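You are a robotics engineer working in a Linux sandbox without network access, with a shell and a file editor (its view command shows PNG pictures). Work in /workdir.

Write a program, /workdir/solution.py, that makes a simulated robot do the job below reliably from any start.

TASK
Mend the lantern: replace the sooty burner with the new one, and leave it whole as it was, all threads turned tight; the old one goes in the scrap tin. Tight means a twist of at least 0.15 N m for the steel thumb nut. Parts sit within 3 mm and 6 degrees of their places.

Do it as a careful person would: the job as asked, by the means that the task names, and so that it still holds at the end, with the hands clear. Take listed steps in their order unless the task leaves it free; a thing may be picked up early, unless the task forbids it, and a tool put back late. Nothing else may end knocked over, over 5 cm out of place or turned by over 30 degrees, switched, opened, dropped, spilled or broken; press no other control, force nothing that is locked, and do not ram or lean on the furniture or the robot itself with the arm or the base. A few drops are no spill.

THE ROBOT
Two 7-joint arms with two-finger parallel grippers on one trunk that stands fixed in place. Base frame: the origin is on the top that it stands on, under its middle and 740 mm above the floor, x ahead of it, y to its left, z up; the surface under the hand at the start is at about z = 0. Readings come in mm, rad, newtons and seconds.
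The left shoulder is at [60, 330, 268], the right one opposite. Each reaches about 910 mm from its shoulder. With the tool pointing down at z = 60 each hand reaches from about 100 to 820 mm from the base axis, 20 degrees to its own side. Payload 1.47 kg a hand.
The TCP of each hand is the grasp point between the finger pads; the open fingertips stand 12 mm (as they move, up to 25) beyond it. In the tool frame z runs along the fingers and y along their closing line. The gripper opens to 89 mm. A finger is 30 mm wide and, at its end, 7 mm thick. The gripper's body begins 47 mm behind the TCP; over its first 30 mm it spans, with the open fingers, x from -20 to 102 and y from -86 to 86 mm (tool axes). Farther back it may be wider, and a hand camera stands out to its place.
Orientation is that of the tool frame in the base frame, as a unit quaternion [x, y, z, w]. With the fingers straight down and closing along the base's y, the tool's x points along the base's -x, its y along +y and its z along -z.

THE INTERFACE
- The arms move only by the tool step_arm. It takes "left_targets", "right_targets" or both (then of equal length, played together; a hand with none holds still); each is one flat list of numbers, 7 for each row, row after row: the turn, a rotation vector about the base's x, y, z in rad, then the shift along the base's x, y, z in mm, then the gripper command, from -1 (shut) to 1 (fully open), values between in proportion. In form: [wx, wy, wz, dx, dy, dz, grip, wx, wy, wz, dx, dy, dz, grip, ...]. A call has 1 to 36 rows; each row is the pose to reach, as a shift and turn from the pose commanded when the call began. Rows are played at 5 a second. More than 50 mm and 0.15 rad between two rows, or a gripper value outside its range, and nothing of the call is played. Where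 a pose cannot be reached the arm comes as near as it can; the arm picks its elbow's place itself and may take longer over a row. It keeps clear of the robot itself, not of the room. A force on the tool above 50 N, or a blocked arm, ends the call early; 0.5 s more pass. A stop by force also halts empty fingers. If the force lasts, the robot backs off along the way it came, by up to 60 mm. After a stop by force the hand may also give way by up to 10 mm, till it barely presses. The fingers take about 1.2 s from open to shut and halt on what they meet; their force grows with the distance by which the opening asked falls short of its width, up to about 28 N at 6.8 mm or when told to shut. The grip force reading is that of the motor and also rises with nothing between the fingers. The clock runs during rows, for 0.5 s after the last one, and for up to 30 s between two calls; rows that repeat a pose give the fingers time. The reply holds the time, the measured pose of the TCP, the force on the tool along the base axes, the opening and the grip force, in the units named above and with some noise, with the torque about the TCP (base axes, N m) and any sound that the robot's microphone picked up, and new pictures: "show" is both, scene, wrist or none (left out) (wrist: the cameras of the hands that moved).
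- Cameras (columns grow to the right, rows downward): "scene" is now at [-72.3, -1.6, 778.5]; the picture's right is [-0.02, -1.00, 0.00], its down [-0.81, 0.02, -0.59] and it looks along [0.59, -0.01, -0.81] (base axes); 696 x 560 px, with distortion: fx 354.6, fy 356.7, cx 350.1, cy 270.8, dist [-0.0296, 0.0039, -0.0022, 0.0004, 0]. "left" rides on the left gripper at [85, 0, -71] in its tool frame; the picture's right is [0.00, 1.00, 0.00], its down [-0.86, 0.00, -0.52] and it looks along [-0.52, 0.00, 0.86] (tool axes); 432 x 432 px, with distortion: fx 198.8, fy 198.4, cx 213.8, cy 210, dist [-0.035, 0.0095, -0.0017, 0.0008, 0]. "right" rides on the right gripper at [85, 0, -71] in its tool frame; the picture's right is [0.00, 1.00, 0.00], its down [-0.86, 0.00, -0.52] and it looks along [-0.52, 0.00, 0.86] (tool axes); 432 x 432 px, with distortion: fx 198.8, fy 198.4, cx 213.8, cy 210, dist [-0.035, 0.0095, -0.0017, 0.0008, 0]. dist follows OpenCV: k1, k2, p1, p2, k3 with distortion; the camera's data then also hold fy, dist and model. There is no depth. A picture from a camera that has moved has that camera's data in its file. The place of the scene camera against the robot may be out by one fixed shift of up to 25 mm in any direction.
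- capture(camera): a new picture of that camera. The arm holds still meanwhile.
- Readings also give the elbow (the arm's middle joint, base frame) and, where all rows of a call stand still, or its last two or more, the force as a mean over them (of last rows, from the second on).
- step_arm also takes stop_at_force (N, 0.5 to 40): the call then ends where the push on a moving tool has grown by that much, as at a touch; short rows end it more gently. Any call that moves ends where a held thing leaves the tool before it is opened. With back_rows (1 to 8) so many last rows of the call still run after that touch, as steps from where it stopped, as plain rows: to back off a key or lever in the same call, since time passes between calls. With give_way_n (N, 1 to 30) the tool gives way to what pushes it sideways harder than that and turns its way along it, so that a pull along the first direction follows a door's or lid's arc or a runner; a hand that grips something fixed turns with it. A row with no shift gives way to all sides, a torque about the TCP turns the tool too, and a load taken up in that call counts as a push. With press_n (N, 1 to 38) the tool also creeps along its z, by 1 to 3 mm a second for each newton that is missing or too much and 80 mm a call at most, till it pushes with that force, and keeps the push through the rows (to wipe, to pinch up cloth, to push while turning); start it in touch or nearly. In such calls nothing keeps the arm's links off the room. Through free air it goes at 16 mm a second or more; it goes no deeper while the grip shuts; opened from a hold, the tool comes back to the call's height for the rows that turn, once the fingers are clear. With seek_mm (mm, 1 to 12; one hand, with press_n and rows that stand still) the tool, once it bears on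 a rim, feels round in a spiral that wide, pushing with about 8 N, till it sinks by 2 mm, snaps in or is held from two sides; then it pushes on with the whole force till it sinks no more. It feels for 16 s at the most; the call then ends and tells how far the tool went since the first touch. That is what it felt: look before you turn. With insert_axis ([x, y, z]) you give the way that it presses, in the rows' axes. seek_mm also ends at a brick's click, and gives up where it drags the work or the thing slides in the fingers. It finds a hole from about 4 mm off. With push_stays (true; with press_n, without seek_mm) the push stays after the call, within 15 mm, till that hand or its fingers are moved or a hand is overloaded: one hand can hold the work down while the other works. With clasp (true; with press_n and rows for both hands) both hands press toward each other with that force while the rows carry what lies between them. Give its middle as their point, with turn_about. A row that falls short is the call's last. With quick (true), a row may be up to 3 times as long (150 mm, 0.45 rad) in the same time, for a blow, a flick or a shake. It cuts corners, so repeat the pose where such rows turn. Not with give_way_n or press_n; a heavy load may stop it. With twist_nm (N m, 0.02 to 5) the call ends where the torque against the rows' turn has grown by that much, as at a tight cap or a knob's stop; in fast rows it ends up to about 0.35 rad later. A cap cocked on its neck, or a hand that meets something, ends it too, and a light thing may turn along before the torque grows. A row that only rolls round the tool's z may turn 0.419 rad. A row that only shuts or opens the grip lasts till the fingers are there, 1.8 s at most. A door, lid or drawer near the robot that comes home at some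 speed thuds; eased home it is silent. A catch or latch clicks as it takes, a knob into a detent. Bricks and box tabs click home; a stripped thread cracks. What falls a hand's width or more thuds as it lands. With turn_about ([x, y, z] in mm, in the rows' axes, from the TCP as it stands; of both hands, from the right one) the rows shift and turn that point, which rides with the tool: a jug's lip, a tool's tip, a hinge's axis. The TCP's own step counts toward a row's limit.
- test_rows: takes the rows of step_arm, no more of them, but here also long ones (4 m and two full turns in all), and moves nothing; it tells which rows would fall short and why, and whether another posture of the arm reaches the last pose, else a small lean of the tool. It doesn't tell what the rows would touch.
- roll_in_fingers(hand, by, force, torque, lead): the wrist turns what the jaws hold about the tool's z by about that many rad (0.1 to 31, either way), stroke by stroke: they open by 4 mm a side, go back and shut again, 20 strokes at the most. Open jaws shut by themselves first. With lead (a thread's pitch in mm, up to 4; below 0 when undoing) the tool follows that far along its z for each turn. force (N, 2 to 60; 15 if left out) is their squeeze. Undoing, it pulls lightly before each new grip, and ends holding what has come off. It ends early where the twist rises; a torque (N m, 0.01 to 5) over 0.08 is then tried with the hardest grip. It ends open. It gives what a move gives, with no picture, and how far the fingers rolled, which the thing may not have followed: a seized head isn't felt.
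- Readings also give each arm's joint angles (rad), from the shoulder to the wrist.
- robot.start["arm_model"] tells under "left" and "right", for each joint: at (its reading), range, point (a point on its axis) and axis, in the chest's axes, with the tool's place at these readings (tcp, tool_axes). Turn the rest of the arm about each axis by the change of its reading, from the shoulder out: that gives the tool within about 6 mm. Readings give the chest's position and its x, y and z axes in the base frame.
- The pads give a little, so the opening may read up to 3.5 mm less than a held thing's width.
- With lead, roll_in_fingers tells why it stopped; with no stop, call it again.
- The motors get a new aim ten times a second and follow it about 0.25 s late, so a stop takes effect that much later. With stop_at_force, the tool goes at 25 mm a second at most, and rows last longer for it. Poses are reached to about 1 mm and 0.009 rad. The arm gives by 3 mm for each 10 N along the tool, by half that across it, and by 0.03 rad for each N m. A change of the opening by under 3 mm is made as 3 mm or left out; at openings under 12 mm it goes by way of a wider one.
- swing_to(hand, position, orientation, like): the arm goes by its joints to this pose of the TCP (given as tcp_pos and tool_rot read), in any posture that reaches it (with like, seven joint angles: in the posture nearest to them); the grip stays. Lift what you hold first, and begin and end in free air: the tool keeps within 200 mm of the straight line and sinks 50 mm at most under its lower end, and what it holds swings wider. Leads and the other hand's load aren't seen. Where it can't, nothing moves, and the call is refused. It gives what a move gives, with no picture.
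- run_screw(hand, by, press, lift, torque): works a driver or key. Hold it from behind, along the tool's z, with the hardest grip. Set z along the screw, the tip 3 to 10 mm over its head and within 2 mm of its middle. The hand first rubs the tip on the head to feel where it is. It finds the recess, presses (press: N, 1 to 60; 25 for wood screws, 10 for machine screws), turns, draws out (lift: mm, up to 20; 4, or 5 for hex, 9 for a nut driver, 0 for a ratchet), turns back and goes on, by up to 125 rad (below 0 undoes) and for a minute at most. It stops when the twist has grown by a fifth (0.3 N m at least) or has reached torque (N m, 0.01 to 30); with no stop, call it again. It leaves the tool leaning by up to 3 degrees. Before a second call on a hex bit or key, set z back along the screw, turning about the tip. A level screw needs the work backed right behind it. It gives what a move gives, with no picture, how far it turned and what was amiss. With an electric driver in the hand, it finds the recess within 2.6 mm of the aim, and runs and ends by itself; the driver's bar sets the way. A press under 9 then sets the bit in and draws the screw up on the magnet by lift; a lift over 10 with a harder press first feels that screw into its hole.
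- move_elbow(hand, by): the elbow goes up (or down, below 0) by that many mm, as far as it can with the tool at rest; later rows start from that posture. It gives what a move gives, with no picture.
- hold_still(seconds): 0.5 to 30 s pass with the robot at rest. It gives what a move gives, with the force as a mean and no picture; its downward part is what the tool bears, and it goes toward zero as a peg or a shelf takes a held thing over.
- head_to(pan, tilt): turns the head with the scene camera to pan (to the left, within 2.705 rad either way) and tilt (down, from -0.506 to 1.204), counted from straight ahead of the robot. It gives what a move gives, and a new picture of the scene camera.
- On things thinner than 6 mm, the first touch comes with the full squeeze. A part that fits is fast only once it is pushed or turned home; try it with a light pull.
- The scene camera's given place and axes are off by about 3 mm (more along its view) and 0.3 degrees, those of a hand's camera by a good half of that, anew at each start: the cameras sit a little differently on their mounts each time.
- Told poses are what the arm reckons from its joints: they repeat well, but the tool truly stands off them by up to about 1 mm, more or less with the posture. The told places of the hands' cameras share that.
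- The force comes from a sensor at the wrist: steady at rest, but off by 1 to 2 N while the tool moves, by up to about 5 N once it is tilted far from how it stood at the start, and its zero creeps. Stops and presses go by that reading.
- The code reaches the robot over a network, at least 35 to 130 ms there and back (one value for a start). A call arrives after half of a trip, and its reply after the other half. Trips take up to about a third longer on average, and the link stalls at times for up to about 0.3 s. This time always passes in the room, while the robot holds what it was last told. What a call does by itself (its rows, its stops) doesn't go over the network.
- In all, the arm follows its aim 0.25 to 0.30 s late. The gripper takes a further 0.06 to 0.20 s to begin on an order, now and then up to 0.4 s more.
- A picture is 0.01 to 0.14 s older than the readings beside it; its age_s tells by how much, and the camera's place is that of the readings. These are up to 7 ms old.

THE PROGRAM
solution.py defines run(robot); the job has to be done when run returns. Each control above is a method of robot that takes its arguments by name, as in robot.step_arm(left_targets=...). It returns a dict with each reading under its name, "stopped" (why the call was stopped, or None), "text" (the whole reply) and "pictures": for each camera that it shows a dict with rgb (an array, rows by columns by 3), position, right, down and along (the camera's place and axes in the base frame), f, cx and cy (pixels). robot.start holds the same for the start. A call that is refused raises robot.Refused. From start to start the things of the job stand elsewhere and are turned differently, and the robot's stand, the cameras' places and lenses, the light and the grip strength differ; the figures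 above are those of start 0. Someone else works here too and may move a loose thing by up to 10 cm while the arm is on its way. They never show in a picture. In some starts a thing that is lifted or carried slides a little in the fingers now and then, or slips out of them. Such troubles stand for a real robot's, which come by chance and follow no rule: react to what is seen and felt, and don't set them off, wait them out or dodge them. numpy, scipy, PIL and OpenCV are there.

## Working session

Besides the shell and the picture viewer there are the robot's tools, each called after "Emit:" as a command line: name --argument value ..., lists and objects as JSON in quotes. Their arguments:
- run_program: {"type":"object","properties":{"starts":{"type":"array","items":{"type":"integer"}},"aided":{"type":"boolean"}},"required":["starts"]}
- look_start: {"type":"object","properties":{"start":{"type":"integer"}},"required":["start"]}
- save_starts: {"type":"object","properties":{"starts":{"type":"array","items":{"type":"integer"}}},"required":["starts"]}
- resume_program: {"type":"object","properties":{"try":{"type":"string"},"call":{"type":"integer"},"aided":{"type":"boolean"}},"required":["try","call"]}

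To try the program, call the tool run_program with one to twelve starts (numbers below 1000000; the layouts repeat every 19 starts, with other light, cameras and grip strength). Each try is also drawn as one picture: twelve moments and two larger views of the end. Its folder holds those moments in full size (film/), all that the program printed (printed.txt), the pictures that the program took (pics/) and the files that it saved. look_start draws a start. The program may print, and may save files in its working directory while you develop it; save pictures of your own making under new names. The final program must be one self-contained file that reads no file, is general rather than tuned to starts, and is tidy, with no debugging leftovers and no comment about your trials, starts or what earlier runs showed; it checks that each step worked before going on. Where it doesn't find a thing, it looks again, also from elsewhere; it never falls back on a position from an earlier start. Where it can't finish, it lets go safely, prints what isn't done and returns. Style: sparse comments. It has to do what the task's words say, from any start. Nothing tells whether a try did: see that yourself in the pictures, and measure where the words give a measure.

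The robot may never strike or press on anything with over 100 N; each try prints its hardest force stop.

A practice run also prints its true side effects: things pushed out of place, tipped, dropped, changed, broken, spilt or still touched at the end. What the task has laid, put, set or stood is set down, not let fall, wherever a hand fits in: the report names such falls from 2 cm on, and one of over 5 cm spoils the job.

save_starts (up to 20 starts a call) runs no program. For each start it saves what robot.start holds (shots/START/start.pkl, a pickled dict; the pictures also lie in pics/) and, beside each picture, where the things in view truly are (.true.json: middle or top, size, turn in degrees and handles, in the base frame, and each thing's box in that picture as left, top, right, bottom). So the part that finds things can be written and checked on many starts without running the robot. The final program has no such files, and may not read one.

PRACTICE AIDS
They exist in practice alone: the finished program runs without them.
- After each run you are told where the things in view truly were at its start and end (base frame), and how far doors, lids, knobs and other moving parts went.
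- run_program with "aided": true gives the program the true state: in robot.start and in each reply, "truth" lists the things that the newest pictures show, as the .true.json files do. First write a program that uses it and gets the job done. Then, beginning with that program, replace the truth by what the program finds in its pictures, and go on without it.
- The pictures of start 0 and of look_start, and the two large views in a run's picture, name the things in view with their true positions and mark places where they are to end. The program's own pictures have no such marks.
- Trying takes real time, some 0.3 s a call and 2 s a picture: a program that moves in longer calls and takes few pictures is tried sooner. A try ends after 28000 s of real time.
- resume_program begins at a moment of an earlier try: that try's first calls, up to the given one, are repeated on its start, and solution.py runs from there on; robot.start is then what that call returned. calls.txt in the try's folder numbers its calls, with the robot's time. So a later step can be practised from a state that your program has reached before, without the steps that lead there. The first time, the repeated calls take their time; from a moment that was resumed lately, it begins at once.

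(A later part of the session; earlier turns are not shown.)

```bash
cd /workdir && cat src/60_planner.py
```

```text
# ---------------------------------------------------------------- planning

STROKE = 90 * DEG


@dataclass
class Way:
    """How a hand gets at a thing: it is empty at poses[0], holds it at poses[1], and is clear with it at poses[-1]."""
    side: str
    poses: np.ndarray
    joints: np.ndarray
    cost: float


class Planner:
    def __init__(self, arms, table):
        self.arms, self.table, self.worker = arms, table, None

    def clearance(self, side, joints, load=NO_BALLS, ignore=(), now=False):
        """For rows of joint angles, the room to spare beyond the safety margins.

        The other arm is taken to make way, unless it counts as it stands now.
        """
        own = body(side, joints, load)
        link = np.append(BALL_LINK, np.full(len(load), 8))
        moving = own[:, link > 1]
        centres, radii = moving[..., :3], moving[..., 3]
        things = [thing.balls_at(thing.place) for thing in self.table.things
                  if thing.place is not None and thing not in ignore]
        other = body(OTHER[side], self.arms[OTHER[side]].joints)[0, now | (BALL_LINK < 2)]
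        over = np.maximum(centres[..., 2] - Room.CLUTTER_HEIGHT, 0)
        spare = np.min([apart(moving, other) - 14,
                        apart(moving, TRUNK) - 8,
                        apart(moving, np.vstack([NO_BALLS, *things])) - 5,
                        Room.inside(centres, self.table.room.walls).min(-1, initial=1e3) - radii - 48,
                        np.hypot(on_grid(self.table.room.free, centres), over) - radii - 12,
                        np.where(link[link > 1] < 7, centres[..., 2] - radii - 15, 1e3)], 0)
        hand, root = own[:, link > 4, None], own[:, None, link < 3]
        folded = norm(hand[..., :3] - root[..., :3]) - hand[..., 3] - root[..., 3] - 12
        return np.minimum(spare.min(1), folded.min((1, 2)))

    def follow(self, side, paths, ignore=(), loads=None):
        """The best Way along each path of tool poses, or None; `loads` must be clear at the paths' ends."""
        paths = np.array(paths)
        best = [None] * len(paths)
        for swivel in (0.0, 0.45, -0.45) if len(paths) else ():
            joints, valid = postures(side, paths, swivel)
            joints = joints.reshape(len(paths), -1, 7)
            usable = np.flatnonzero(valid.reshape(len(paths), -1).all(1) & (np.ptp(joints, axis=1).max(1) < 2.6))
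            if not len(usable):
                continue
            spares = self.clearance(side, joints[usable].reshape(-1, 7), ignore=ignore).reshape(len(usable), -1)
            for k, spare in zip(usable, spares.min(1)):
                slack = np.minimum(joints[k] - LOWEST, HIGHEST - joints[k]).min()
                crowding = max(260 - norm(paths[k, -1, :2, 3] - FOOT[OTHER[side]]), 0)
                cost = (max(40 - spare, 0) + 60 * max(0.35 - slack, 0) + 0.3 * crowding
                        + 30 * abs(swivel) + 2 * abs(joints[k, 0, 6]))
                if spare < 0 or best[k] and best[k].cost < cost:
                    continue
                if loads is None or self.clearance(side, joints[k, -1], *loads[k])[0] > 0:
                    best[k] = Way(side, paths[k], joints[k], cost)
        return best

    def ways(self, side, thing, place, seated, grips):
        """For each grip that has one, the best Way to take the thing from that place or put it there."""
        base, paths, owners = self.table.lantern.place, [], []
        for k, grip in enumerate(grips):
            tool = place @ grip
            height, angle = tool[2, 3] - base[2, 3], wrap(2 * (yaw_of(tool) - yaw_of(base))) / 2
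            if not seated:
                lift = 68 - thing.balls_at(place)[:, 2].min() + thing.bulk[:, 2].min()
                options = [[backed(tool, 48), tool, raised(tool, lift / 2), raised(tool, lift)]]
            elif thing.shape is NUT:
                high = raised(tool, 256 - height)
                options = [[spun(high, -STROKE / 2), tool, spun(tool, -STROKE), high]]
                options *= int(abs(angle - STROKE / 2) < 0.1)
            elif not thing.yaws[0] * DEG <= abs(angle) + 1e-6 <= thing.yaws[1] * DEG:
                options = []
            elif thing.shape is GLOBE:
                lifted = raised(tool, 46)
                options = [[raised(tool, 56), tool, lifted, out]
                           for out in (pose(95 * base[:3, 1]) @ lifted, pose(-95 * base[:3, 1]) @ lifted,
                                       raised(tool, 140))]
            else:
                high = raised(tool, grip[2, 3] + 196 - height)
                options = [[high, tool, between(tool, high, 0.5), high]]
            paths += options
            owners += [k] * len(options)
        ignore = [thing, *self.table.assembly] if seated else [thing]
        ignore += [self.table.tin] * int(gap(self.table.tin.place, place) < 50)
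        loads = [(thing.balls_at(inverse(grips[k])), set(ignore) - {self.table.lantern}) for k in owners]
        found = {}
        for k, way in zip(owners, self.follow(side, paths, ignore, loads)):
            if way:
                way.cost += 0.4 * (way.poses[-1] - way.poses[1])[2, 3]
                found[k] = way if k not in found or way.cost < found[k].cost else found[k]
        return found

    def effort(self, way):
        return 3 * abs(way.joints[0] - self.arms[way.side].joints).max() + 60 * (way.side != self.worker)

    def transfer(self, thing, start, seated, goals, into_seat):
        """The best (pick, put, goal) for moving a thing from start to one of the goals, earlier ones preferred."""
        picks = {side: self.ways(side, thing, start, seated, thing.grips) for side in HANDS}
        plans = []
        for rank, goal in enumerate(goals):
            if plans and rank > plans[0][0] + 5:
                break
            for side, options in picks.items():
                takes = list(options.values())
                puts = self.ways(side, thing, goal, into_seat, [thing.grips[k] for k in options])
                for k, put in puts.items():
                    swing = abs(put.joints[-1] - takes[k].joints[-1]).max()
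                    plans.append((rank, takes[k].cost + put.cost + self.effort(takes[k]) + 4 * swing + 3 * rank,
                                  (takes[k], put, goal)))
        return min(plans, key=lambda plan: plan[1])[2] if plans else None

    def spots(self, thing, near, sides=HANDS):
        """Free points on the table for a thing, the handiest first."""
        points = GRID[::7, ::7].reshape(-1, 2)
        size = (norm(thing.bulk[:, :2]) + thing.bulk[:, 3]).max()
        edge = on_grid(self.table.room.margin, points) - size
        spare = np.minimum(on_grid(self.table.room.free, points), norm(points) - 110)
        for foot in FOOT.values():
            spare = np.minimum(spare, norm(points - foot) - 110)
        for other in self.table.things:
            if other is not thing and not other.seated:
                bulk = other.balls_at(other.place)
                spare = np.minimum(spare, (cdist(points, bulk[:, :2]) - bulk[:, 3]).min(1))
        strain = np.array([np.maximum(abs(norm(points - FOOT[side]) - 460) - 160, 0) for side in sides]).min(0)
        cost = (norm(points - near[:2]) + 4 * np.maximum(85 + size - spare, 0) + 2 * np.maximum(170 - edge, 0)
                + 3 * strain)
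        free = (spare > size + 25) & (edge > 50) & (strain < 90)
        return points[free][np.argsort(cost[free])]

    def route(self, side, goal):
        """Postures to pass on the way to the goal, or None."""
        arm = self.arms[side]
        start, others = arm.joints, (arm.load_balls, [arm.load], True)
        ends = np.array([start, goal])
        needed = min(self.clearance(side, ends, *others).min() - 2, 8)
        floor = min(np.subtract(*body(side, ends, arm.load_balls)[:, sum(BALL_LINK < 7):, 2:].T).min() - 12, 45)

        def clear(a, b):
            line = np.linspace(a, b, 3 + int((abs(b - a) * (25, 25, 15, 20, 10, 10, 5)).max()))
            hand = body(side, line, arm.load_balls)[:, sum(BALL_LINK < 7):]
            return (hand[..., 2] - hand[..., 3]).min() > floor and self.clearance(side, line, *others).min() > needed

        if clear(start, goal):
            return [goal]
        tools = [tool_at(side, joints) for joints in np.linspace(start, goal, 5)]
        low, nodes = max(tools[0][2, 3], tools[-1][2, 3]), [start, goal]
        for tool, joints in product(tools, ends):
            out = tool[:2, 3] - FOOT[side]
            lattice = [downward(*(FOOT[side] + out * reach / norm(out)), height, np.arctan2(out[1], out[0]))
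                       for reach in (norm(out), 190, 240, 400, 560) for height in (low, low + 50, low + 130, 400, 480)]
            options, valid = postures(side, lattice, joints[2])
            options[:, 6] = joints[6]
            nodes += list(options[valid & (self.clearance(side, options, *others) > needed)])
        scaled = np.array(nodes) * (1, 1.5, 0.5, 1.5, 0.3, 0.3, 0.3)
        lengths = cdist(scaled, scaled) + 0.15
        for end, k in product((0, 1), range(len(nodes))):
            lengths[end, k] = lengths[k, end] = lengths[end, k] * clear(nodes[end], nodes[k])
        for _ in range(600):
            onward, chain = dijkstra(lengths, indices=1, return_predecessors=True)[1], [0]
            while onward[chain[-1]] >= 0:
                chain.append(onward[chain[-1]])
            blocked = [(a, b) for a, b in zip(chain[1:], chain[2:-1]) if not clear(nodes[a], nodes[b])]
            if len(chain) == 1:
                break
            if not blocked:
                return [nodes[k] for k in chain[1:]]
            lengths[blocked[0]] = lengths[blocked[0][::-1]] = 0
        return None

    def rests(self, side, busy):
        """Postures in which the arm is clear of the room and of the busy balls, the best first."""
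        joints, valid = postures(side, [downward(*(FOOT[side] + reach * out), 390, np.arctan2(out[1], out[0]))
                                        for reach in (240, 320, 440) for out in circle(24)])
        room = apart(body(side, joints)[:, BALL_LINK > 1], busy).min(1)
        spare = self.clearance(side, joints, now=True)
        change = abs(joints - self.arms[side].joints).max(1)
        score = (np.minimum(room, 150) + 3 * np.minimum(room, 40) + 3 * np.minimum(spare, 25)
                 - 30 * (joints[:, 0] + 0.4) ** 2 - 40 * (change > 0.1))
        usable = valid & (spare > 0) & (room > 10)
        return joints[usable][np.argsort(-score[usable])]

    def viewpoints(self, point, height):
        """Ways to poses from which a hand's camera sees the point, the handiest first."""
        tools = [[downward(*(point[:2] - back * out), height, np.arctan2(out[1], out[0]))]
                 for back in (30, 100) for out in circle(12)]
        ways = [way for side in HANDS for way in self.follow(side, tools) if way]
        return sorted(ways, key=lambda way: way.cost + self.effort(way))

    def awkwardness(self, place):
        """How hard it is for the better arm to get at all parts of a lantern that stands there, and that arm."""
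        here, costs = self.table.lantern.place, []
        self.table.set_lantern(place)
        for side in HANDS:
            worst = 0.0
            for part in self.table.seated:
                if worst < np.inf:
                    ways = self.ways(side, part, part.place, True, part.grips).values()
                    worst = max(worst, min([way.cost - 0.4 * (way.poses[-1] - way.poses[1])[2, 3] for way in ways],
                                           default=np.inf))
            costs.append((worst, side))
        self.table.set_lantern(here)
        return min(costs)

    def haul(self, goal):
        """The best Way to carry the whole lantern in a straight line to the goal, or None."""
        start, whole = self.table.lantern.place, self.table.assembly
        line = np.linspace(start[:2, 3], goal[:2, 3], 12)
        fixed = np.min([on_grid(self.table.room.free, line), norm(line) - 60, norm(line - (45, 0)) - 30,
                        norm(line - (-80, 0)) - 30, *[norm(line - foot) - 65 for foot in FOOT.values()]], 0)
        low = np.vstack([thing.balls_at(thing.place) for thing in self.table.things if thing not in whole])
        loose = (cdist(line, low[:, :2]) - low[:, 3]).min(1)
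        if fixed.min() < min(fixed[[0, -1]].min() - 2, 85) or loose[-1] < 72:
            return None
        lift = 14 if loose.min() > min(loose[[0, -1]].min() - 2, 82) else 58
        paths = [[backed(start @ grip, 62), start @ grip,
                  *[raised(between(start, goal, share), lift) @ grip for share in (0, 0.5, 1)],
                  goal @ grip, backed(goal @ grip, 62)] for grip in self.table.lantern.grips]
        ways = [way for side in HANDS for way in self.follow(side, paths, whole) if way]
        for way in ways:
            way.cost += lift + 0.6 * (np.pi - tilt_of(way.poses[1])) / DEG
        return min(ways, key=lambda way: way.cost + self.effort(way), default=None)

    def workplace(self):
        """Where the lantern is best worked on, if not where it stands."""
        here = self.table.lantern.place
        best, best_cost = None, self.awkwardness(here)[0]
        if best_cost < 42:
            return None
        found = 0
        for point in self.spots(self.table.lantern, here[:3, 3])[:60]:
            goal = standing(*point, here[2, 3], yaw_of(here))
            cost = self.awkwardness(goal)[0]
            way = cost < best_cost and self.haul(goal)
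            if way:
                found += 1
                cost += 0.3 * way.cost + 0.03 * gap(here, goal)
                best, best_cost = (goal, cost) if cost < best_cost else (best, best_cost)
            if found > 7:
                break
        return best
```

```bash
cd /workdir && cat src/70_handling.py src/80_job.py
```

```text
# ---------------------------------------------------------------- handling

THREAD = 5.8                # from where a nut rides on the top of its thread down to its seat
LEAD = 0.25                 # a nut's travel in one stroke
NUT_OPENING = 28.5
TIGHT, TIGHT_ENOUGH = 0.22, 0.17
MISSES = np.array(list(product(np.arange(-4, 4.1, 0.25), repeat=2)))


class Handler:
    def __init__(self, robot, table):
        self.arms = {side: Arm(robot, side) for side in HANDS}
        self.table = table
        self.eyes, self.planner = Eyes(robot, self.arms, table), Planner(self.arms, table)
        self.close_in = None        # while a hand is among the things: its arm, its opening and the poses of its way

    # -- getting about

    def travel(self, arm, goal):
        route = self.planner.route(arm.side, goal)
        for via in route or ():
            count = int(np.ceil((abs(via - arm.joints) / (0.9, 1, 1, 1.2, 2, 2, 9)).max()))
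            for joints in np.linspace(arm.joints, via, count + 1)[1:]:
                arm.swing(joints)
        return route is not None

    def park(self, arm, busy):
        return any(abs(joints - arm.joints).max() < 0.1 or self.travel(arm, joints)
                   for joints in self.planner.rests(arm.side, busy)[:3])

    def clear_the_view(self):
        points = [(500, 0, 0), *[thing.place[:3, 3] for thing in self.table.things]]
        sight_lines = balls(*[(point, (-70, 0, 780), 40) for point in points]) - (0, 0, 0, 130)
        for arm in self.arms.values():
            self.park(arm, sight_lines)

    def go(self, way, end=0, later=()):
        """Bring the hand to one end of its way, with the other arm clear of it."""
        arm, other = self.arms[way.side], self.arms[OTHER[way.side]]
        busy = body(way.side, np.vstack([way.joints, *later])).reshape(-1, 4)
        if not self.park(other, busy):
            self.park(arm, other.balls)
            self.park(other, busy)
        if apart(other.balls, busy).min() < 5 or not self.travel(arm, way.joints[end]):
            raise Trouble(f"there is no free way for the {way.side} arm")
        arm.glide(way.poses[end])
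        return arm

    def back_off(self):
        """Leave the things by the way that the hand came, with its load if it has one."""
        if self.close_in:
            (arm, opening, poses), self.close_in = self.close_in, None
            if not arm.load:
                arm.set_opening(opening)
            first, *others = poses[2:] if arm.load else poses[:1]
            clear = backed(arm.aim, max((first - arm.aim)[2, 3], 0))
            if gap(clear, arm.aim) > 25:
                arm.glide(backed(arm.aim, 20), 4 if arm.load else 7)
            for goal in (clear, *[T for T in others if T[2, 3] > clear[2, 3] - 2]):
                arm.glide(goal, 15, rest=1)

    # -- looking

    def look(self, arm, thing):
        view = self.eyes.hand_view(arm)
        if arm.load:
            self.eyes.check_grip(arm, view)
        if thing and thing.seated:
            self.eyes.confirm(self.table.lantern, [view])
        if thing:
            self.eyes.confirm(thing, [view])
        return view

    def views_of(self, point, height, sides=HANDS):
        """Yield (arm, view) of a point from one side after another."""
        yaws = []
        for way in self.planner.viewpoints(point, height):
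            yaw = yaw_of(way.poses[0])
            if way.side in sides and all(abs(wrap(yaw - used)) > 1.4 for used in yaws):
                yaws.append(yaw)
                arm = self.go(way)
                if not arm.load:
                    arm.set_opening(WIDE)
                yield arm, self.eyes.hand_view(arm)

    def likely_points(self, thing):
        yield thing.place[:2, 3]
        self.clear_the_view()
        yield from self.eyes.patches(thing, self.eyes.head_views(), (150, 0), 1000)

    def locate(self, thing):
        for point in self.likely_points(thing):
            views = []
            for _, view in islice(self.views_of(point, 290), 3):
                views.append(view)
                if self.eyes.find(thing, views, point):
                    return
        raise Trouble(f"the {thing.name} is not to be found")

    def calibrate(self, arm):
        if not arm.calibrated:
            views = [view for _, view in islice(self.views_of(self.table.lantern.place[:2, 3], 262, [arm.side]), 3)]
            if views:
                self.eyes.confirm(self.table.lantern, views)
                self.eyes.calibrate_hand(arm, views)

    # -- taking and putting

    def reach(self, thing, way, later=()):
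        """Bring the open fingers round the thing, as it is seen on arriving. Returns the arm and its way's poses."""
        expected = thing.place
        arm = self.go(way, 0, later)
        arm.set_opening(thing.opening)
        self.look(arm, thing)
        poses = thing.place @ inverse(expected) @ way.poses
        self.close_in = arm, thing.opening, poses
        arm.glide(poses[0])
        arm.ease(backed(poses[0], -gap(poses[0], poses[1])))
        return arm, poses

    @staticmethod
    def pinch(arm, thing):
        arm.set_opening(SHUT)
        if not -min(4, thing.width / 2) < arm.width - thing.width < 4:
            thing.lost = not thing.seated
            raise Trouble(f"the fingers did not close on the {thing.name}")

    def take(self, thing, way, later):
        arm, poses = self.reach(thing, way, later)
        if thing.seated and thing.shape is NUT:
            self.unscrew(arm, thing)
        self.pinch(arm, thing)
        arm.load, arm.grip, thing.seated = thing, inverse(thing.place) @ arm.tool, False
        arm.ease(raised(arm.aim, max(thing.depth + 4, 8)), 2)
        self.back_off()

    def put(self, way, goal, holder):
        """Set the load down on the table, or into the holder: the lantern or the tin."""
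        expected = holder.place if holder else np.eye(4)
        arm = self.go(way, -1)
        thing = arm.load
        self.look(arm, holder)
        shift = holder.place @ inverse(expected) if holder else np.eye(4)
        goal, poses = shift @ goal, shift @ way.poses
        self.close_in = arm, thing.opening, poses
        for above in poses[:1:-1]:
            if above[2, 3] - poses[1][2, 3] > 30:
                arm.glide(above @ inverse(poses[1]) @ goal @ arm.grip, 15)
        if holder is self.table.lantern:
            self.insert(arm, raised(goal, THREAD * (thing.shape is NUT)))
        else:
            self.lower(arm, goal)
        thing.place = standing(*thing.place[:2, 3], goal[2, 3], yaw_of(thing.place))
        arm.load, thing.seated = None, holder is self.table.lantern
        if thing.seated and thing.shape is NUT:
            thing.place = raised(goal, THREAD)
            self.screw_on(arm, thing)
        self.back_off()
        self.look(arm, thing)

    @staticmethod
    def lower(arm, goal):
        arm.ease(raised(goal @ arm.grip, 8))
        if arm.glide(raised(goal @ arm.grip, -6), 1.5, stop_at_force=2):
            raise Trouble(f"the {arm.load.name} found nothing to stand on")

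    def insert(self, arm, goal):
        """Lower the load into its seat. Where it meets the rim, lift it and try the next likeliest point."""
        thing = arm.load
        chance = (1 + (norm(MISSES) / 1.2) ** 2) ** -2
        fits = 1 / (1 + (cdist(MISSES, MISSES) / thing.play) ** 4)
        for _ in range(14):
            seat = pose((*MISSES[np.argmax(fits @ chance)], 0)) @ goal @ arm.grip
            arm.ease(raised(seat, thing.depth + 3.5))
            touched = not arm.glide(raised(seat, -5), thing.play, stop_at_force=2)
            *miss, height = (thing.place - goal)[:3, 3]
            if not touched:
                break
            if height < 2.6:
                return
            chance *= 1 - 0.95 / (1 + (norm(MISSES - miss) / thing.play) ** 6)
            arm.glide(raised(arm.aim, max(thing.depth - height, 0) + 3.5), 2, rest=1)
            self.look(arm, None)
        raise Trouble(f"the {thing.name} does not go into its seat")

    def haul(self, goal, way):
        """Carry the whole lantern by its cap, just clear of the table."""
        lantern = self.table.lantern
        arm, poses = self.reach(lantern, way)
        self.pinch(arm, lantern)
        grip = inverse(lantern.place) @ arm.tool
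        try:
            arm.glide(poses[2], 3)
            arm.glide(poses[-3], 12, 0.06, rest=1)
        finally:
            self.table.set_lantern(standing(*(arm.tool @ inverse(grip))[:2, 3], 0, yaw_of(arm.tool @ inverse(grip))))
            lantern.lost = True
            if arm.width > lantern.width - 5:
                arm.glide(raised(lantern.place @ grip, 12), 5)
                arm.glide(raised(lantern.place @ grip, -3), 1.5, stop_at_force=6)
        self.back_off()
        self.eyes.find(lantern, [self.eyes.hand_view(arm)], goal[:2, 3])

    # -- the thumb nuts

    def stroke_ends(self, arm):
        """The tool's poses at the ends of the quarter turn that the hood leaves room for, the clockwise one last."""
        middle = spun(arm.aim, -wrap(2 * (yaw_of(arm.aim) - yaw_of(self.table.lantern.place))) / 2)
        return [downward(*middle[:2, 3], 0, yaw_of(middle) + half) for half in (STROKE / 2, -STROKE / 2)]

    def regrip(self, arm, nut, tool):
        rows = [(T, NUT_OPENING) for T in (arm.aim, *arm.line(tool, turn=0.4))]
        arm.play([*rows, (tool, SHUT)])
        self.pinch(arm, nut)

    def unscrew(self, arm, nut):
        """Turn the nut until a light pull lifts it off its stud."""
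        end, start = self.stroke_ends(arm)
        for stroke in range(40):
            height = nut.place[2, 3] + 30
            self.regrip(arm, nut, raised(start, height))
            if not arm.glide(raised(end, height + 0.75), turn=0.4 if stroke else 0.06, twist_nm=0.1) and not stroke:
                self.wrench(arm, nut, raised(start, height), 1)
            rise = min(nut.place[2, 3] - nut.seat[2, 3] + LEAD, THREAD)
            nut.place = raised(nut.place, nut.seat[2, 3] + rise - nut.place[2, 3])
            if rise == THREAD and arm.glide(raised(arm.aim, 7), 1, stop_at_force=2):
                nut.place = standing(*(arm.tool[:3, 3] - 30.3 * UP), yaw_of(nut.place))
                return
        raise Trouble(f"the {nut.name} does not come off")

    def screw_on(self, arm, nut):
        start, end = self.stroke_ends(arm)
        for stroke in range(40):
            height = nut.place[2, 3] + 30
            rise = nut.place[2, 3] - nut.seat[2, 3]
            self.regrip(arm, nut, raised(start, height))
            free = arm.glide(raised(end, height - 0.75), turn=0.4 if rise > 0.6 else 0.06, twist_nm=0.08)
            nut.place = raised(nut.place, -min(LEAD, rise))
            if not free and self.wrench(arm, nut, raised(start, height), -1) > TIGHT_ENOUGH:
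                nut.place = raised(nut.place, nut.seat[2, 3] - nut.place[2, 3])
                return
        raise Trouble(f"the {nut.name} does not come tight")

    def wrench(self, arm, nut, start, sense):
        """Turn the nut hard by its flats, pressing the lantern down so that it stays. Returns the highest twist."""
        widths = {}
        for angle in (30 * DEG, 15 * DEG, 0):
            self.regrip(arm, nut, spun(start, sense * angle))
            widths[angle] = arm.width
        arm.set_opening(NUT_OPENING)
        unloaded, highest = arm.feel(), 0.0
        self.regrip(arm, nut, raised(spun(start, sense * min(widths, key=widths.get)), 0.5))
        for step in range(20):
            press, twist = arm.feel() - unloaded
            highest = max(highest, abs(twist))
            if sense < 0 and highest > TIGHT or step > 6 and abs(twist) < 0.04:
                break
            sink = min(np.clip(0.35 * (5 - press), -1, 1.5), arm.aim[2, 3] - start[2, 3] + 3.2)
            arm.glide(raised(spun(arm.aim, sense * 3 * DEG), -sink))
        return highest


# ---------------------------------------------------------------- the job

class Job:
    ATTEMPTS = 6

    def __init__(self, robot):
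        self.table = Table()
        self.handler = Handler(robot, self.table)
        self.arms, self.eyes, self.planner = self.handler.arms, self.handler.eyes, self.handler.planner
        self.start_balls = np.vstack([arm.balls for arm in self.arms.values()])
        self.start_views = [self.eyes.start_view(arm) for arm in self.arms.values()]
        self.head_views, self.home = [], None

    def steps(self):
        table = self.table
        return [("find the lantern, the new burner and the scrap tin", self.survey),
                ("bring the lantern within easy reach", self.bring_near),
                *[(f"take off the {part.name}", partial(self.take_off, part))
                  for part in (*table.nuts, table.hood, table.globe)],
                ("put the sooty burner in the scrap tin", self.scrap),
                *[(f"fit the {part.name}", partial(self.fit, part))
                  for part in (table.new, table.globe, table.hood, *table.nuts)],
                ("stand the lantern where it stood", self.put_back),
                ("move the hands clear", self.handler.clear_the_view)]

    def map_table(self):
        """Place the things that are still unknown by their colours, and map the room around them."""
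        table, views = self.table, self.head_views + self.start_views
        table.room = None
        for thing in (table.lantern, table.new, table.tin):
            if thing.place is None or thing.lost:
                for point in self.eyes.patches(thing, views, (150, 0), 800)[:1]:
                    self.eyes.settle(thing, standing(*point))
                    thing.lost = True
        screens = [thing.wrapped(25) for thing in table.things]
        table.room = Room([view.behind(screens) for view in views], self.start_balls)

    def survey(self):
        table = self.table
        if not self.head_views:
            self.head_views += self.eyes.head_views()
            self.map_table()
        self.handler.clear_the_view()
        self.head_views += self.eyes.head_views((-1.0, 0.0, 1.0))
        self.map_table()
        for thing in (table.lantern, table.new, table.tin):
            if thing.place is None:
                self.eyes.settle(thing, standing(300, 0))
                thing.lost = True
            if thing.lost:
                self.handler.locate(thing)
        self.eyes.calibrate_head(self.head_views)
        self.map_table()

    def bring_near(self):
        goal = self.planner.workplace()
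        if goal is not None:
            self.home = self.table.lantern.place if self.home is None else self.home
            self.handler.haul(goal, self.planner.haul(goal))
        cost, self.planner.worker = self.planner.awkwardness(self.table.lantern.place)
        if cost == np.inf or self.table.lantern.lost:
            raise Trouble("neither hand can work on the lantern where it stands")

    def put_back(self):
        place = self.table.lantern.place
        if self.home is not None and (gap(place, self.home) > 15 or norm(turn_between(place, self.home)) > 0.15):
            way = self.planner.haul(self.home)
            if not way:
                raise Trouble("there is no free way for the lantern")
            self.handler.haul(self.home, way)
            if self.table.lantern.lost or gap(self.table.lantern.place, self.home) > 15:
                raise Trouble("the lantern did not arrive")

    def spots(self, part, sides=HANDS):
        return [standing(*point, 0, yaw_of(part.place) + turn)
                for point in self.planner.spots(part, self.table.lantern.place[:3, 3], sides)[:30]
                for turn in (0, np.pi / 2)]

    def move(self, part, goals, holder=None):
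        """Bring the part to one of the goals, by way of the table where one grip won't do."""
        into_seat = holder is self.table.lantern
        plan = self.planner.transfer(part, part.place, part.seated, goals(), into_seat)
        for spot in () if plan else self.spots(part):
            first = self.planner.transfer(part, part.place, part.seated, [spot], False)
            if first and self.planner.transfer(part, spot, False, goals(), into_seat):
                self.move(part, lambda: [spot])
                return self.move(part, goals, holder)
        if not plan:
            raise Trouble(f"neither hand can move the {part.name}")
        pick, put, goal = plan
        if (part.seated or into_seat) and not self.arms[pick.side].calibrated:
            self.handler.calibrate(self.arms[pick.side])
            return self.move(part, goals, holder)
        self.handler.take(part, pick, put.joints)
        return self.handler.put(put, goal, holder)

    def take_off(self, part):
        if part.seated:
            self.move(part, lambda: self.spots(part, [self.planner.worker]))

    def scrap(self):
        old, tin = self.table.old, self.table.tin
        if old.seated or gap(old.place, tin.place) > 25:
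            self.move(old, lambda: [tin.place @ standing(0, 0, 4, turn) @ standing(0, 5)
                                    for turn in np.arange(0, 360, 45) * DEG], tin)

    def fit(self, part):
        lantern = self.table.lantern
        turns = np.arange(0, 360, 45) * DEG if part.shape is NUT else (0,)
        if not part.seated:
            self.move(part, lambda: [spun(lantern.place @ part.seat, turn) for turn in turns], lantern)

    def recover(self):
        """Get the hand clear, find what is lost and set down what is held."""
        self.handler.back_off()
        for thing in self.table.things:
            if thing.lost:
                self.handler.locate(thing)
        for arm in self.arms.values():
            for spot in self.spots(arm.load, [arm.side]) if arm.load else ():
                ways = self.planner.ways(arm.side, arm.load, spot, False, [arm.grip])
                if ways:
                    self.handler.put(ways[0], spot, None)
                    break

    def attempt(self, name, step):
        for count in range(self.ATTEMPTS):
            try:
                if count:
                    self.recover()
                step()
                return True
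            except Trouble as trouble:
                print(f"While trying to {name}: {trouble}")
        return False

    def work(self):
        steps = self.steps()
        while steps and self.attempt(*steps[0]):
            del steps[0]
        if steps:
            self.attempt("let go safely", self.recover)
            print("Not done:", "; ".join(name for name, _ in steps))
        else:
            print("The lantern is mended.")


def run(robot):
    Job(robot).work()
```

```bash
cd /workdir && cat dev/dbg.py dev/mk.py dev/fake.py dev/rec.py dev/r1.py dev/lib.py
```

```text
# ======================= DEV ONLY =======================
import builtins, pickle, time, traceback, os
_log=open('log.txt','w'); _S={'n':0,'t':0,'truth':None,'shots':[],'job':None,'fits':[]}
def log(*a): builtins.print(*a,file=_log,flush=True)
def print(*a): builtins.print(f"[{_S['n']}]",*a); log('PRINT',*a)
def fmt(T): return 'None' if T is None else f'({T[0,3]:.1f} {T[1,3]:.1f} {T[2,3]:.1f} y{yaw_of(T)/DEG:.1f} t{tilt_of(T)/DEG:.1f})'
_KEY={'lantern':'base','scrap tin':'lan scrap'}
def _true(thing,place=None):
    place=thing.place if place is None else place
    c=[t for t in _S['truth'] or [] if _KEY.get(thing.name,thing.name.replace('first ','').replace('second ','')) in t['name']]
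    if not c: return ''
    t=min(c,key=lambda t:norm(np.array(t.get('centre') or t['top'])[:2]-place[:2,3])); y=t['yaw']*DEG; p=np.array(t.get('centre') or t['top'])
    if 'burner' in t['name']: p[:2]+=6*np.array([-np.sin(y),np.cos(y)])
    z=t.get('foot_top_z',[0])[0]
    return f"err({place[0,3]-p[0]:.1f} {place[1,3]-p[1]:.1f} {place[2,3]-z:.1f} y{0 if thing.round else wrap(yaw_of(place)-y)/DEG:.0f}) truetilt {t.get('tilt')}"
class _Robot:
    def __init__(s,r): s.r=r; s.start=r.start; s.Refused=r.Refused
    def __getattr__(s,name):
        def f(**kw):
            _S['n']+=1
            h=kw.get('hand') or ('left' if 'left_targets' in kw else 'right' if 'right_targets' in kw else _S.get('h')); _S['h']=h
            a={k:(len(v)//7 if k.endswith('targets') else np.round(v,2).tolist() if not isinstance(v,str) else v) for k,v in kw.items() if k not in('orientation','hand')}
            try: r=getattr(s.r,name)(**kw)
            except s.Refused as e: log(_S['n'],name,a,'REFUSED',e); raise
            if r.get('pictures'): _S['truth']=r.get('truth'); _S['pic']=r['pictures']
            if name in('capture','head_to'):
                log(_S['n'],name,a)
                if name=='head_to': _S['shots'].append(dict(n=_S['n'],pic=r['pictures']['scene'],truth=r.get('truth'),state=_state(),side='scene'))
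                return r
            R=Rotation.from_quat(r[h+'_tool_rot']).as_matrix(); _S['t']=r['t']
            log(_S['n'],r['t'],name[:5],h[0],' '.join(f'{k[-7:]}={v}' for k,v in a.items()),'->',r[h+'_tcp_pos'],f"y{np.degrees(np.arctan2(R[1,0],R[0,0])):.1f}",'F',r[h+'_contact_force'],'T',r[h+'_torque'][2],'w',r[h+'_gripper_width'],r[h+'_joint angles'] if name=='swing_to' else '',(r['stopped'] or '')[:90])
            for ln in r['text'].split('\n'):
                if ln and not ln.startswith(('left_','right_','chest','head pan','t:','stopped')) and 'joints allow' not in ln and 'so far' not in ln: log('   >>',ln[:300])
            return r
        return f
def _state():
    j=_S['job']
    if not hasattr(j,'arms'): return None
    T=j.table; th=[T.lantern,T.tin,*T.parts]
    return pickle.dumps(dict(things={t.name:{k:v for k,v in vars(t).items() if k in('place','seated','lost')} for t in th},
        arms={h:dict({k:v for k,v in vars(a).items() if k not in('robot','load','mount','reply')},mount=vars(a.mount),load=a.load and a.load.name,reply={k:v for k,v in a.reply.items() if k not in('pictures','truth')}) for h,a in j.arms.items()},
        worker=j.planner.worker,home=getattr(j,'home',None),head_shift=j.eyes.head_shift))
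def _restore(j,blob,room=None):
    d=pickle.loads(blob); T=j.table; th={t.name:t for t in [T.lantern,T.tin,*T.parts]}
    for n,v in d['things'].items(): vars(th[n]).update(v)
    for h,v in d['arms'].items():
        a=j.arms[h]; vars(a.mount).update(v.pop('mount')); v['load']=th.get(v['load']); vars(a).update(v)
    j.planner.worker,j.home,j.eyes.head_shift=d['worker'],d['home'],d['head_shift']
    if room: T.room=Room.__new__(Room); vars(T.room).update(room)
_refine=refine
def refine(*a,**k):
    T,q=_refine(*a,**k); _S['fits'].append((T,q,a[1])); return T,q
def _spy(cls,name,after):
    f=getattr(cls,name)
    def g(self,*a,**k):
        n=len(_S['fits']); r=None
        try: r=f(self,*a,**k); return r
        finally: after(self,a,r,_S['fits'][n:])
    setattr(cls,name,g)
def _q(fits): return ' '.join(f'q{q:.2f}{np.round((inverse(S)@T)[:3,3],1).tolist()}' for T,q,S in fits)
_spy(Eyes,'hand_view',lambda s,a,r,f:len(a)==1 and _S['shots'].append(dict(n=_S['n'],pic=_S['pic'][a[0].side],truth=_S['truth'],state=_state(),side=a[0].side)))
_spy(Eyes,'confirm',lambda s,a,r,f:log('  CONFIRM',a[0].name,'seated'*a[0].seated,fmt(a[0].place),_q(f),_true(a[0])))
_spy(Eyes,'find',lambda s,a,r,f:log('  FIND',a[0].name,r,fmt(a[0].place),_q(f),_true(a[0])))
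_spy(Eyes,'check_grip',lambda s,a,r,f:log('  GRIP',a[0].load.name,fmt(a[0].load.place),_q(f),_true(a[0].load)))
_spy(Eyes,'calibrate_hand',lambda s,a,r,f:log('  CAL',a[0].side,len(a[1]),np.round(a[0].mount.error[:3],2),np.round(a[0].mount.error[3:]/DEG,2),'level',round(a[0].level,2),'bias',np.round(a[0].bias,2),_q(f),_true(s.table.lantern)))
_spy(Eyes,'calibrate_head',lambda s,a,r,f:log('  HEAD',np.round(s.head_shift)))
_spy(Handler,'wrench',lambda s,a,r,f:log('  WRENCH',a[1].name,a[3],r))
def _mark(self,name,step,f=Job.attempt):
    log('STEP',name,'call',_S['n'],'t',_S['t'],'cpu',round(time.process_time()))
    _S.setdefault('states',{})[_S['n']]=(name,_state())
    return f(self,name,step)
Job.attempt=_mark
def run(robot):
    job=_S['job']=Job.__new__(Job)
    try:
        r=_Robot(robot)
        if RESUME:
            d=pickle.loads(RESUME); r.start=dict(robot.start,pictures={h:dict(d['pics'][h],rgb=np.zeros((432,432,3),np.uint8)) for h in HANDS})
            job.__init__(r); _restore(job,d['state'],d['room']); _S['n']=d['n']; steps=job.steps(); job.steps=lambda:steps[[n for n,_ in steps].index(d['name']):]
        else: job.__init__(r)
        globals().get('probe',Job.work)(job)
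    except Exception: print(traceback.format_exc())
    finally:
        log('END t',_S['t'],'cpu',round(time.process_time()))
        pickle.dump(dict(shots=_S['shots'],states=_S.get('states'),room=job.table.room and vars(job.table.room),start=r.start),open('rec.pkl','wb'))
# python dev/mk.py [final] | [run call] [probe.py]
import sys,glob,pickle,zlib,base64
a=sys.argv[1:]; s=''.join(open(f).read() for f in sorted(glob.glob('/workdir/src/*.py')))
if a[:1]!=['final']:
    extra=open(a.pop()).read() if a and a[-1].endswith('.py') else ''
    s+=open('/workdir/dev/dbg.py').read()
    if a:
        r=pickle.load(open(f'/workdir/runs/{a[0]}/rec.pkl','rb')); name,st=r['states'][int(a[1])]
        d=dict(name=name,state=st,room=r['room'],n=int(a[1]),pics={h:{k:v for k,v in r['start']['pictures'][h].items() if k!='rgb'} for h in('left','right')})
        s+=f"import zlib,base64\nRESUME=zlib.decompress(base64.b64decode({base64.b64encode(zlib.compress(pickle.dumps(d)))!r}))\n"
    else: s+="RESUME=None\n"
    s+=extra
open('/workdir/solution.py','w').write(s); compile(s,'s','exec'); print(len(s))
# kinematic stand-in to shake out code errors: vision is stubbed with the truth
from lib import *
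class Fake:
    class Refused(Exception): pass
    def __init__(s,i):
        s.d=load(f'0{23 if i<10 else 24}_start{i}'); s.start=s.d['start']; s.r=dict(s.start,stopped=None); s.n=0; s.t=0; s.tw=0
        s.T={h:pose(s.start[h+'_tcp_pos'],Rotation.from_quat(s.start[h+'_tool_rot']).as_rotvec()) for h in HANDS}
    def set(s,h,T,q=None,stopped=None):
        s.n+=1; s.T[h]=T; s.r=dict(s.r,stopped=stopped); s.r[h+'_tcp_pos']=T[:3,3]; s.r[h+'_tool_rot']=Rotation.from_matrix(T[:3,:3]).as_quat()
        if q is None:
            q,ok=postures(h,T,s.r[h+'_joint angles'][2]); q=q[0]
            if not ok[0]: print('UNREACH',fmt(T))
        s.r[h+'_joint angles']=q; return s.r
    def head_to(s,pan,tilt): return s.d['head'][int(np.argmin(abs(np.array([1.1,2.2,-1.1,-2.2,0])-pan)))]
    def capture(s,camera): s.pics=getattr(s,'pics',0)+1; return s.start
    def swing_to(s,hand,position,orientation,like): s.t+=2; return s.set(hand,pose(position,Rotation.from_quat(orientation).as_rotvec()),like)
    def hold_still(s,seconds):
        s.tw+=0.04; s.t+=.7
        for h in HANDS: s.r[h+'_torque']=[0,0,s.tw]
        return s.r
    def step_arm(s,stop_at_force=None,twist_nm=None,**kw):
        (k,rows),=kw.items(); h=k.split('_')[0]; R=np.reshape(rows,(-1,7)); d=np.diff(np.vstack([np.zeros(7),R]),axis=0); s.t+=.6+.2*len(R)
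        assert norm(d[:,3:6]).max()<=50 and norm(d[:,:3]).max()<=0.419 and len(R)<=36
        T=pose(turn=R[-1,:3])@s.T[h]; T[:3,3]=s.T[h][:3,3]+R[-1,3:6]; w=(R[-1,6]+1)/2*89; a=s.job.arms[h]; st=None
        if w<1: w=s.cur.width
        s.r=dict(s.r); s.r[h+'_gripper_width']=w
        if stop_at_force in(2,6) and R[-1,5]<0: T=raised(T,5); st='touch'
        if twist_nm==0.08 and s.cur.place[2,3]<156.1: st='twist'
        return s.set(h,T,None,st)
def sim(i):
    t=time.time(); R=Fake(i); tr={t['name']:t for r in R.d['head']+[R.start] for t in r['truth']}; s={'truth':list(tr.values())}
    TR={'lantern':truth(s,'base'),'new burner':truth(s,'new'),'scrap tin':standing(*tr['lan scrap']['top'][:2],0,tr['lan scrap']['yaw']*DEG)}
    def find(self,thing,views,near): self.settle(thing,TR.pop(thing.name,thing.place)); return True
    Eyes.find=find; Eyes.confirm=Eyes.check_grip=lambda *a:None; Eyes.calibrate_hand=lambda s,arm,v:setattr(arm,'calibrated',True)
    def reach(self,thing,way,*a): R.cur=thing; print(thing.name[:3]+':'+way.side[0],end=' '); return _reach(self,thing,way,*a)
    Handler.reach=reach
    print(i,end=' '); R.job=Job(R); R.job.work(); print('    calls',R.n,'pics',R.pics,'t',round(R.t),'cpu',round(time.time()-t),R.job.eyes.head_shift.round(),flush=True)
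_reach=Handler.reach
if __name__=='__main__':
    for i in map(int,sys.argv[1:]): sim(i)
# offline replay of recorded shots
import glob,sys,pickle,time,os,types
sys.path.insert(0,'/workdir/dev'); os.chdir('/tmp')
exec(compile(''.join(open(f).read() for f in sorted(glob.glob('/workdir/src/*.py')))+open('/workdir/dev/dbg.py').read().split("_refine=refine")[0],'ALL','exec'))
print=builtins.print
from mont import mont
np.set_printoptions(suppress=True,precision=2,linewidth=170)
src=open('/workdir/dev/lib.py').read(); exec(src[src.index('def overlay'):src.index('def fmt')])
class Rec:
    def __init__(s,run):
        s.name=run; s.d=pickle.load(open(f'/workdir/runs/{run}/rec.pkl','rb')); s.shots=s.d['shots']
        s.job=Job(types.SimpleNamespace(start=s.d['start'])); s.T=s.job.table; s.eyes=s.job.eyes
    def at(s,shot):
        if isinstance(shot,int): shot=[x for x in s.shots if x['n']==shot][0]
        _restore(s.job,shot['state'],s.d['room']); _S['truth']=shot['truth']
        if shot['side']=='scene':
            s.eyes.robot.head_to=lambda **k:dict(pictures=dict(scene=shot['pic'])); return None,s.eyes.head_views((0,))[0]
        arm=s.job.arms[shot['side']]; return arm,s.view(arm,shot)
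    def view(s,arm,shot): return s.eyes.hand_view(arm,dict(pictures={arm.side:shot['pic']}))
def true(thing,truth=None,near=None):
    near=thing.place if near is None else near
    c=[t for t in truth or _S['truth'] or [] if _KEY.get(thing.name,thing.name.replace('first ','').replace('second ','')) in t['name']]
    if not c: return None
    t=min(c,key=lambda t:norm(np.array(t.get('centre') or t['top'])-near[:3,3])); y=t['yaw']*DEG; p=np.array(t.get('centre') or t['top'])
    if 'burner' in t['name']: p[:2]+=6*np.array([-np.sin(y),np.cos(y)])
    return standing(*p[:2],t.get('foot_top_z',[0])[0],y)
from rec import *
def lean(v,d):
    tcp=(v.told@inverse(CAMERA))[:3,3]; v.told=pose(tcp,d)@pose(-tcp)@v.told; return v
for run in sys.argv[1:]:
    R=Rec(run); T=R.T; L=T.lantern; D={}
    hand=[s for s in R.shots if s['side']!='scene']
    for k,s in enumerate(hand):
        arm,v=R.at(s)
        if arm.calibrated and arm.side not in D:
            vs=[R.view(arm,x) for x in hand[k-3:k]]
            for w in vs: w.screens=[(fingers(89),w.screens[0][1])]
            P,q=refine(R.eyes.shape_of(L),L.place,vs,(50,50,1.5,.01,.01,1)); d=np.cross(P[:3,2],UP); D[arm.side]=d
            print(run,arm.side,'lean',d/DEG,round(q,2),'z',P[2,3].round(2))
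        th=arm.load
        if th and gap(standing(*th.place[:2,3]),standing(*L.place[:2,3]))<100 and arm.side in D:
            first=th.place[2,3]-th.seat[2,3]>30
            if first: cnt=0
            cnt+=1
            if cnt>3: continue
            tl=true(L); tt=true(th); out=f'  {s["n"]} {th.name[:6]:6} z{th.place[2,3]:4.0f}'
            if tl is None or tt is None: continue
            R.eyes.check_grip(arm,v); eh=(th.place-tt)[:2,3]; out+=f' hand{eh.round(1)}'
            pt=th.seat@pose((0,0,th.depth)); prior=standing(*L.place[:2,3],0,yaw_of(tl))
            for name,d,tilt in (('M1',0*UP,0),('tilt',0*UP,0.005),('lean',D[arm.side],0),('lean+t',D[arm.side],0.002)):
                w=R.eyes.among(L,[lean(R.view(arm,s),d)])
                P,q=refine(R.eyes.shape_of(L),prior,w,(3,3,0,tilt,tilt,0.01))
                e=eh+np.cross(d,(th.place-arm.tool)[:3,3])[:2]-(P@pt-tl@pt)[:2,3]; out+=f' {name} {e[0]:4.1f} {e[1]:4.1f} |'
            print(out,round(q,2))
import glob,sys,pickle,json,time
sys.path.insert(0,'/workdir/dev')
exec(compile(''.join(open(f).read() for f in sorted(glob.glob('/workdir/src/*.py'))),'ALL','exec'))
from mont import mont
np.set_printoptions(suppress=True,precision=2,linewidth=160)
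def load(run): return pickle.load(open(f'/workdir/runs/{run}/shots.pkl','rb'))
_CT=pose((85.1,0,-70.3),(-0.426,-0.426,1.529))
def mkview(s,mount,w=None):
    v=View(s,mount); v.tool=v.told@inverse(_CT)
    if w is not None: v.screens=[(fingers(w),v.tool)]
    return v
def truth(s,name,k=0):
    t=[t for t in s['truth'] if name in t['name']][k]; y=t['yaw']*DEG; c=np.array(t['centre'])
    if 'burner' in t['name']: c[:2]+=6*np.array([-np.sin(y),np.cos(y)])
    return standing(c[0],c[1],t['foot_top_z'][0],y)
def overlay(shape,T,v,size=480,pad=12,text='',res=True):
    o=Outline(shape,T,v); px=v.project(apply(T,o.points))
    if len(px)==0: px=v.project(T[None,:3,3]); res=False
    c=(px.min(0)+px.max(0))/2; half=(px.max(0)-px.min(0)).max()/2+pad; k=size/2/half
    M=np.array([[k,0,size/2-k*c[0]],[0,k,size/2-k*c[1]]])
    im=cv2.warpAffine(((v.rgb[...,::-1]/255)**0.75*255).astype(np.uint8),M,(size,size),flags=cv2.INTER_CUBIC)
    if res:
        off,cl=o.offsets(T,1.5)
        for p,f,q in zip(px,off,cl):
            cv2.circle(im,tuple(np.round(M@[*p,1]).astype(int)),1,(0,255,0) if abs(f)<1.2 and q>0.5 else (0,0,255),-1)
    cv2.putText(im,text,(3,13),0,0.45,(0,255,255)); return im
def fmt(T): return f'({T[0,3]:.1f} {T[1,3]:.1f} {T[2,3]:.1f} y{yaw_of(T)/DEG:.1f} t{tilt_of(T)/DEG:.1f})'
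def survey(i):
    d=load(f'0{23 if i<10 else 24}_start{i}'); s=d['start']; V=[]
    Q={h:np.array(s[h+'_joint angles']) for h in HANDS}; B={h:body(h,Q[h])[0] for h in HANDS}; m=Mount(12,0.005)
    for r in d['head']:
        v=View(r['pictures']['scene'],m); v.blank(np.vstack([B['left'],B['right'],TRUNK[:-3]])); V.append(v)
    for h in HANDS:
        v=mkview(s['pictures'][h],Mount(1.5,0.003),89); v.blank(np.vstack([B[h][BALL_LINK<6],B[OTHER[h]],TRUNK])); V.append(v)
    tr={t['name']:t for r in d['head']+[s] for t in r['truth']}
    return V,Q,tr
```

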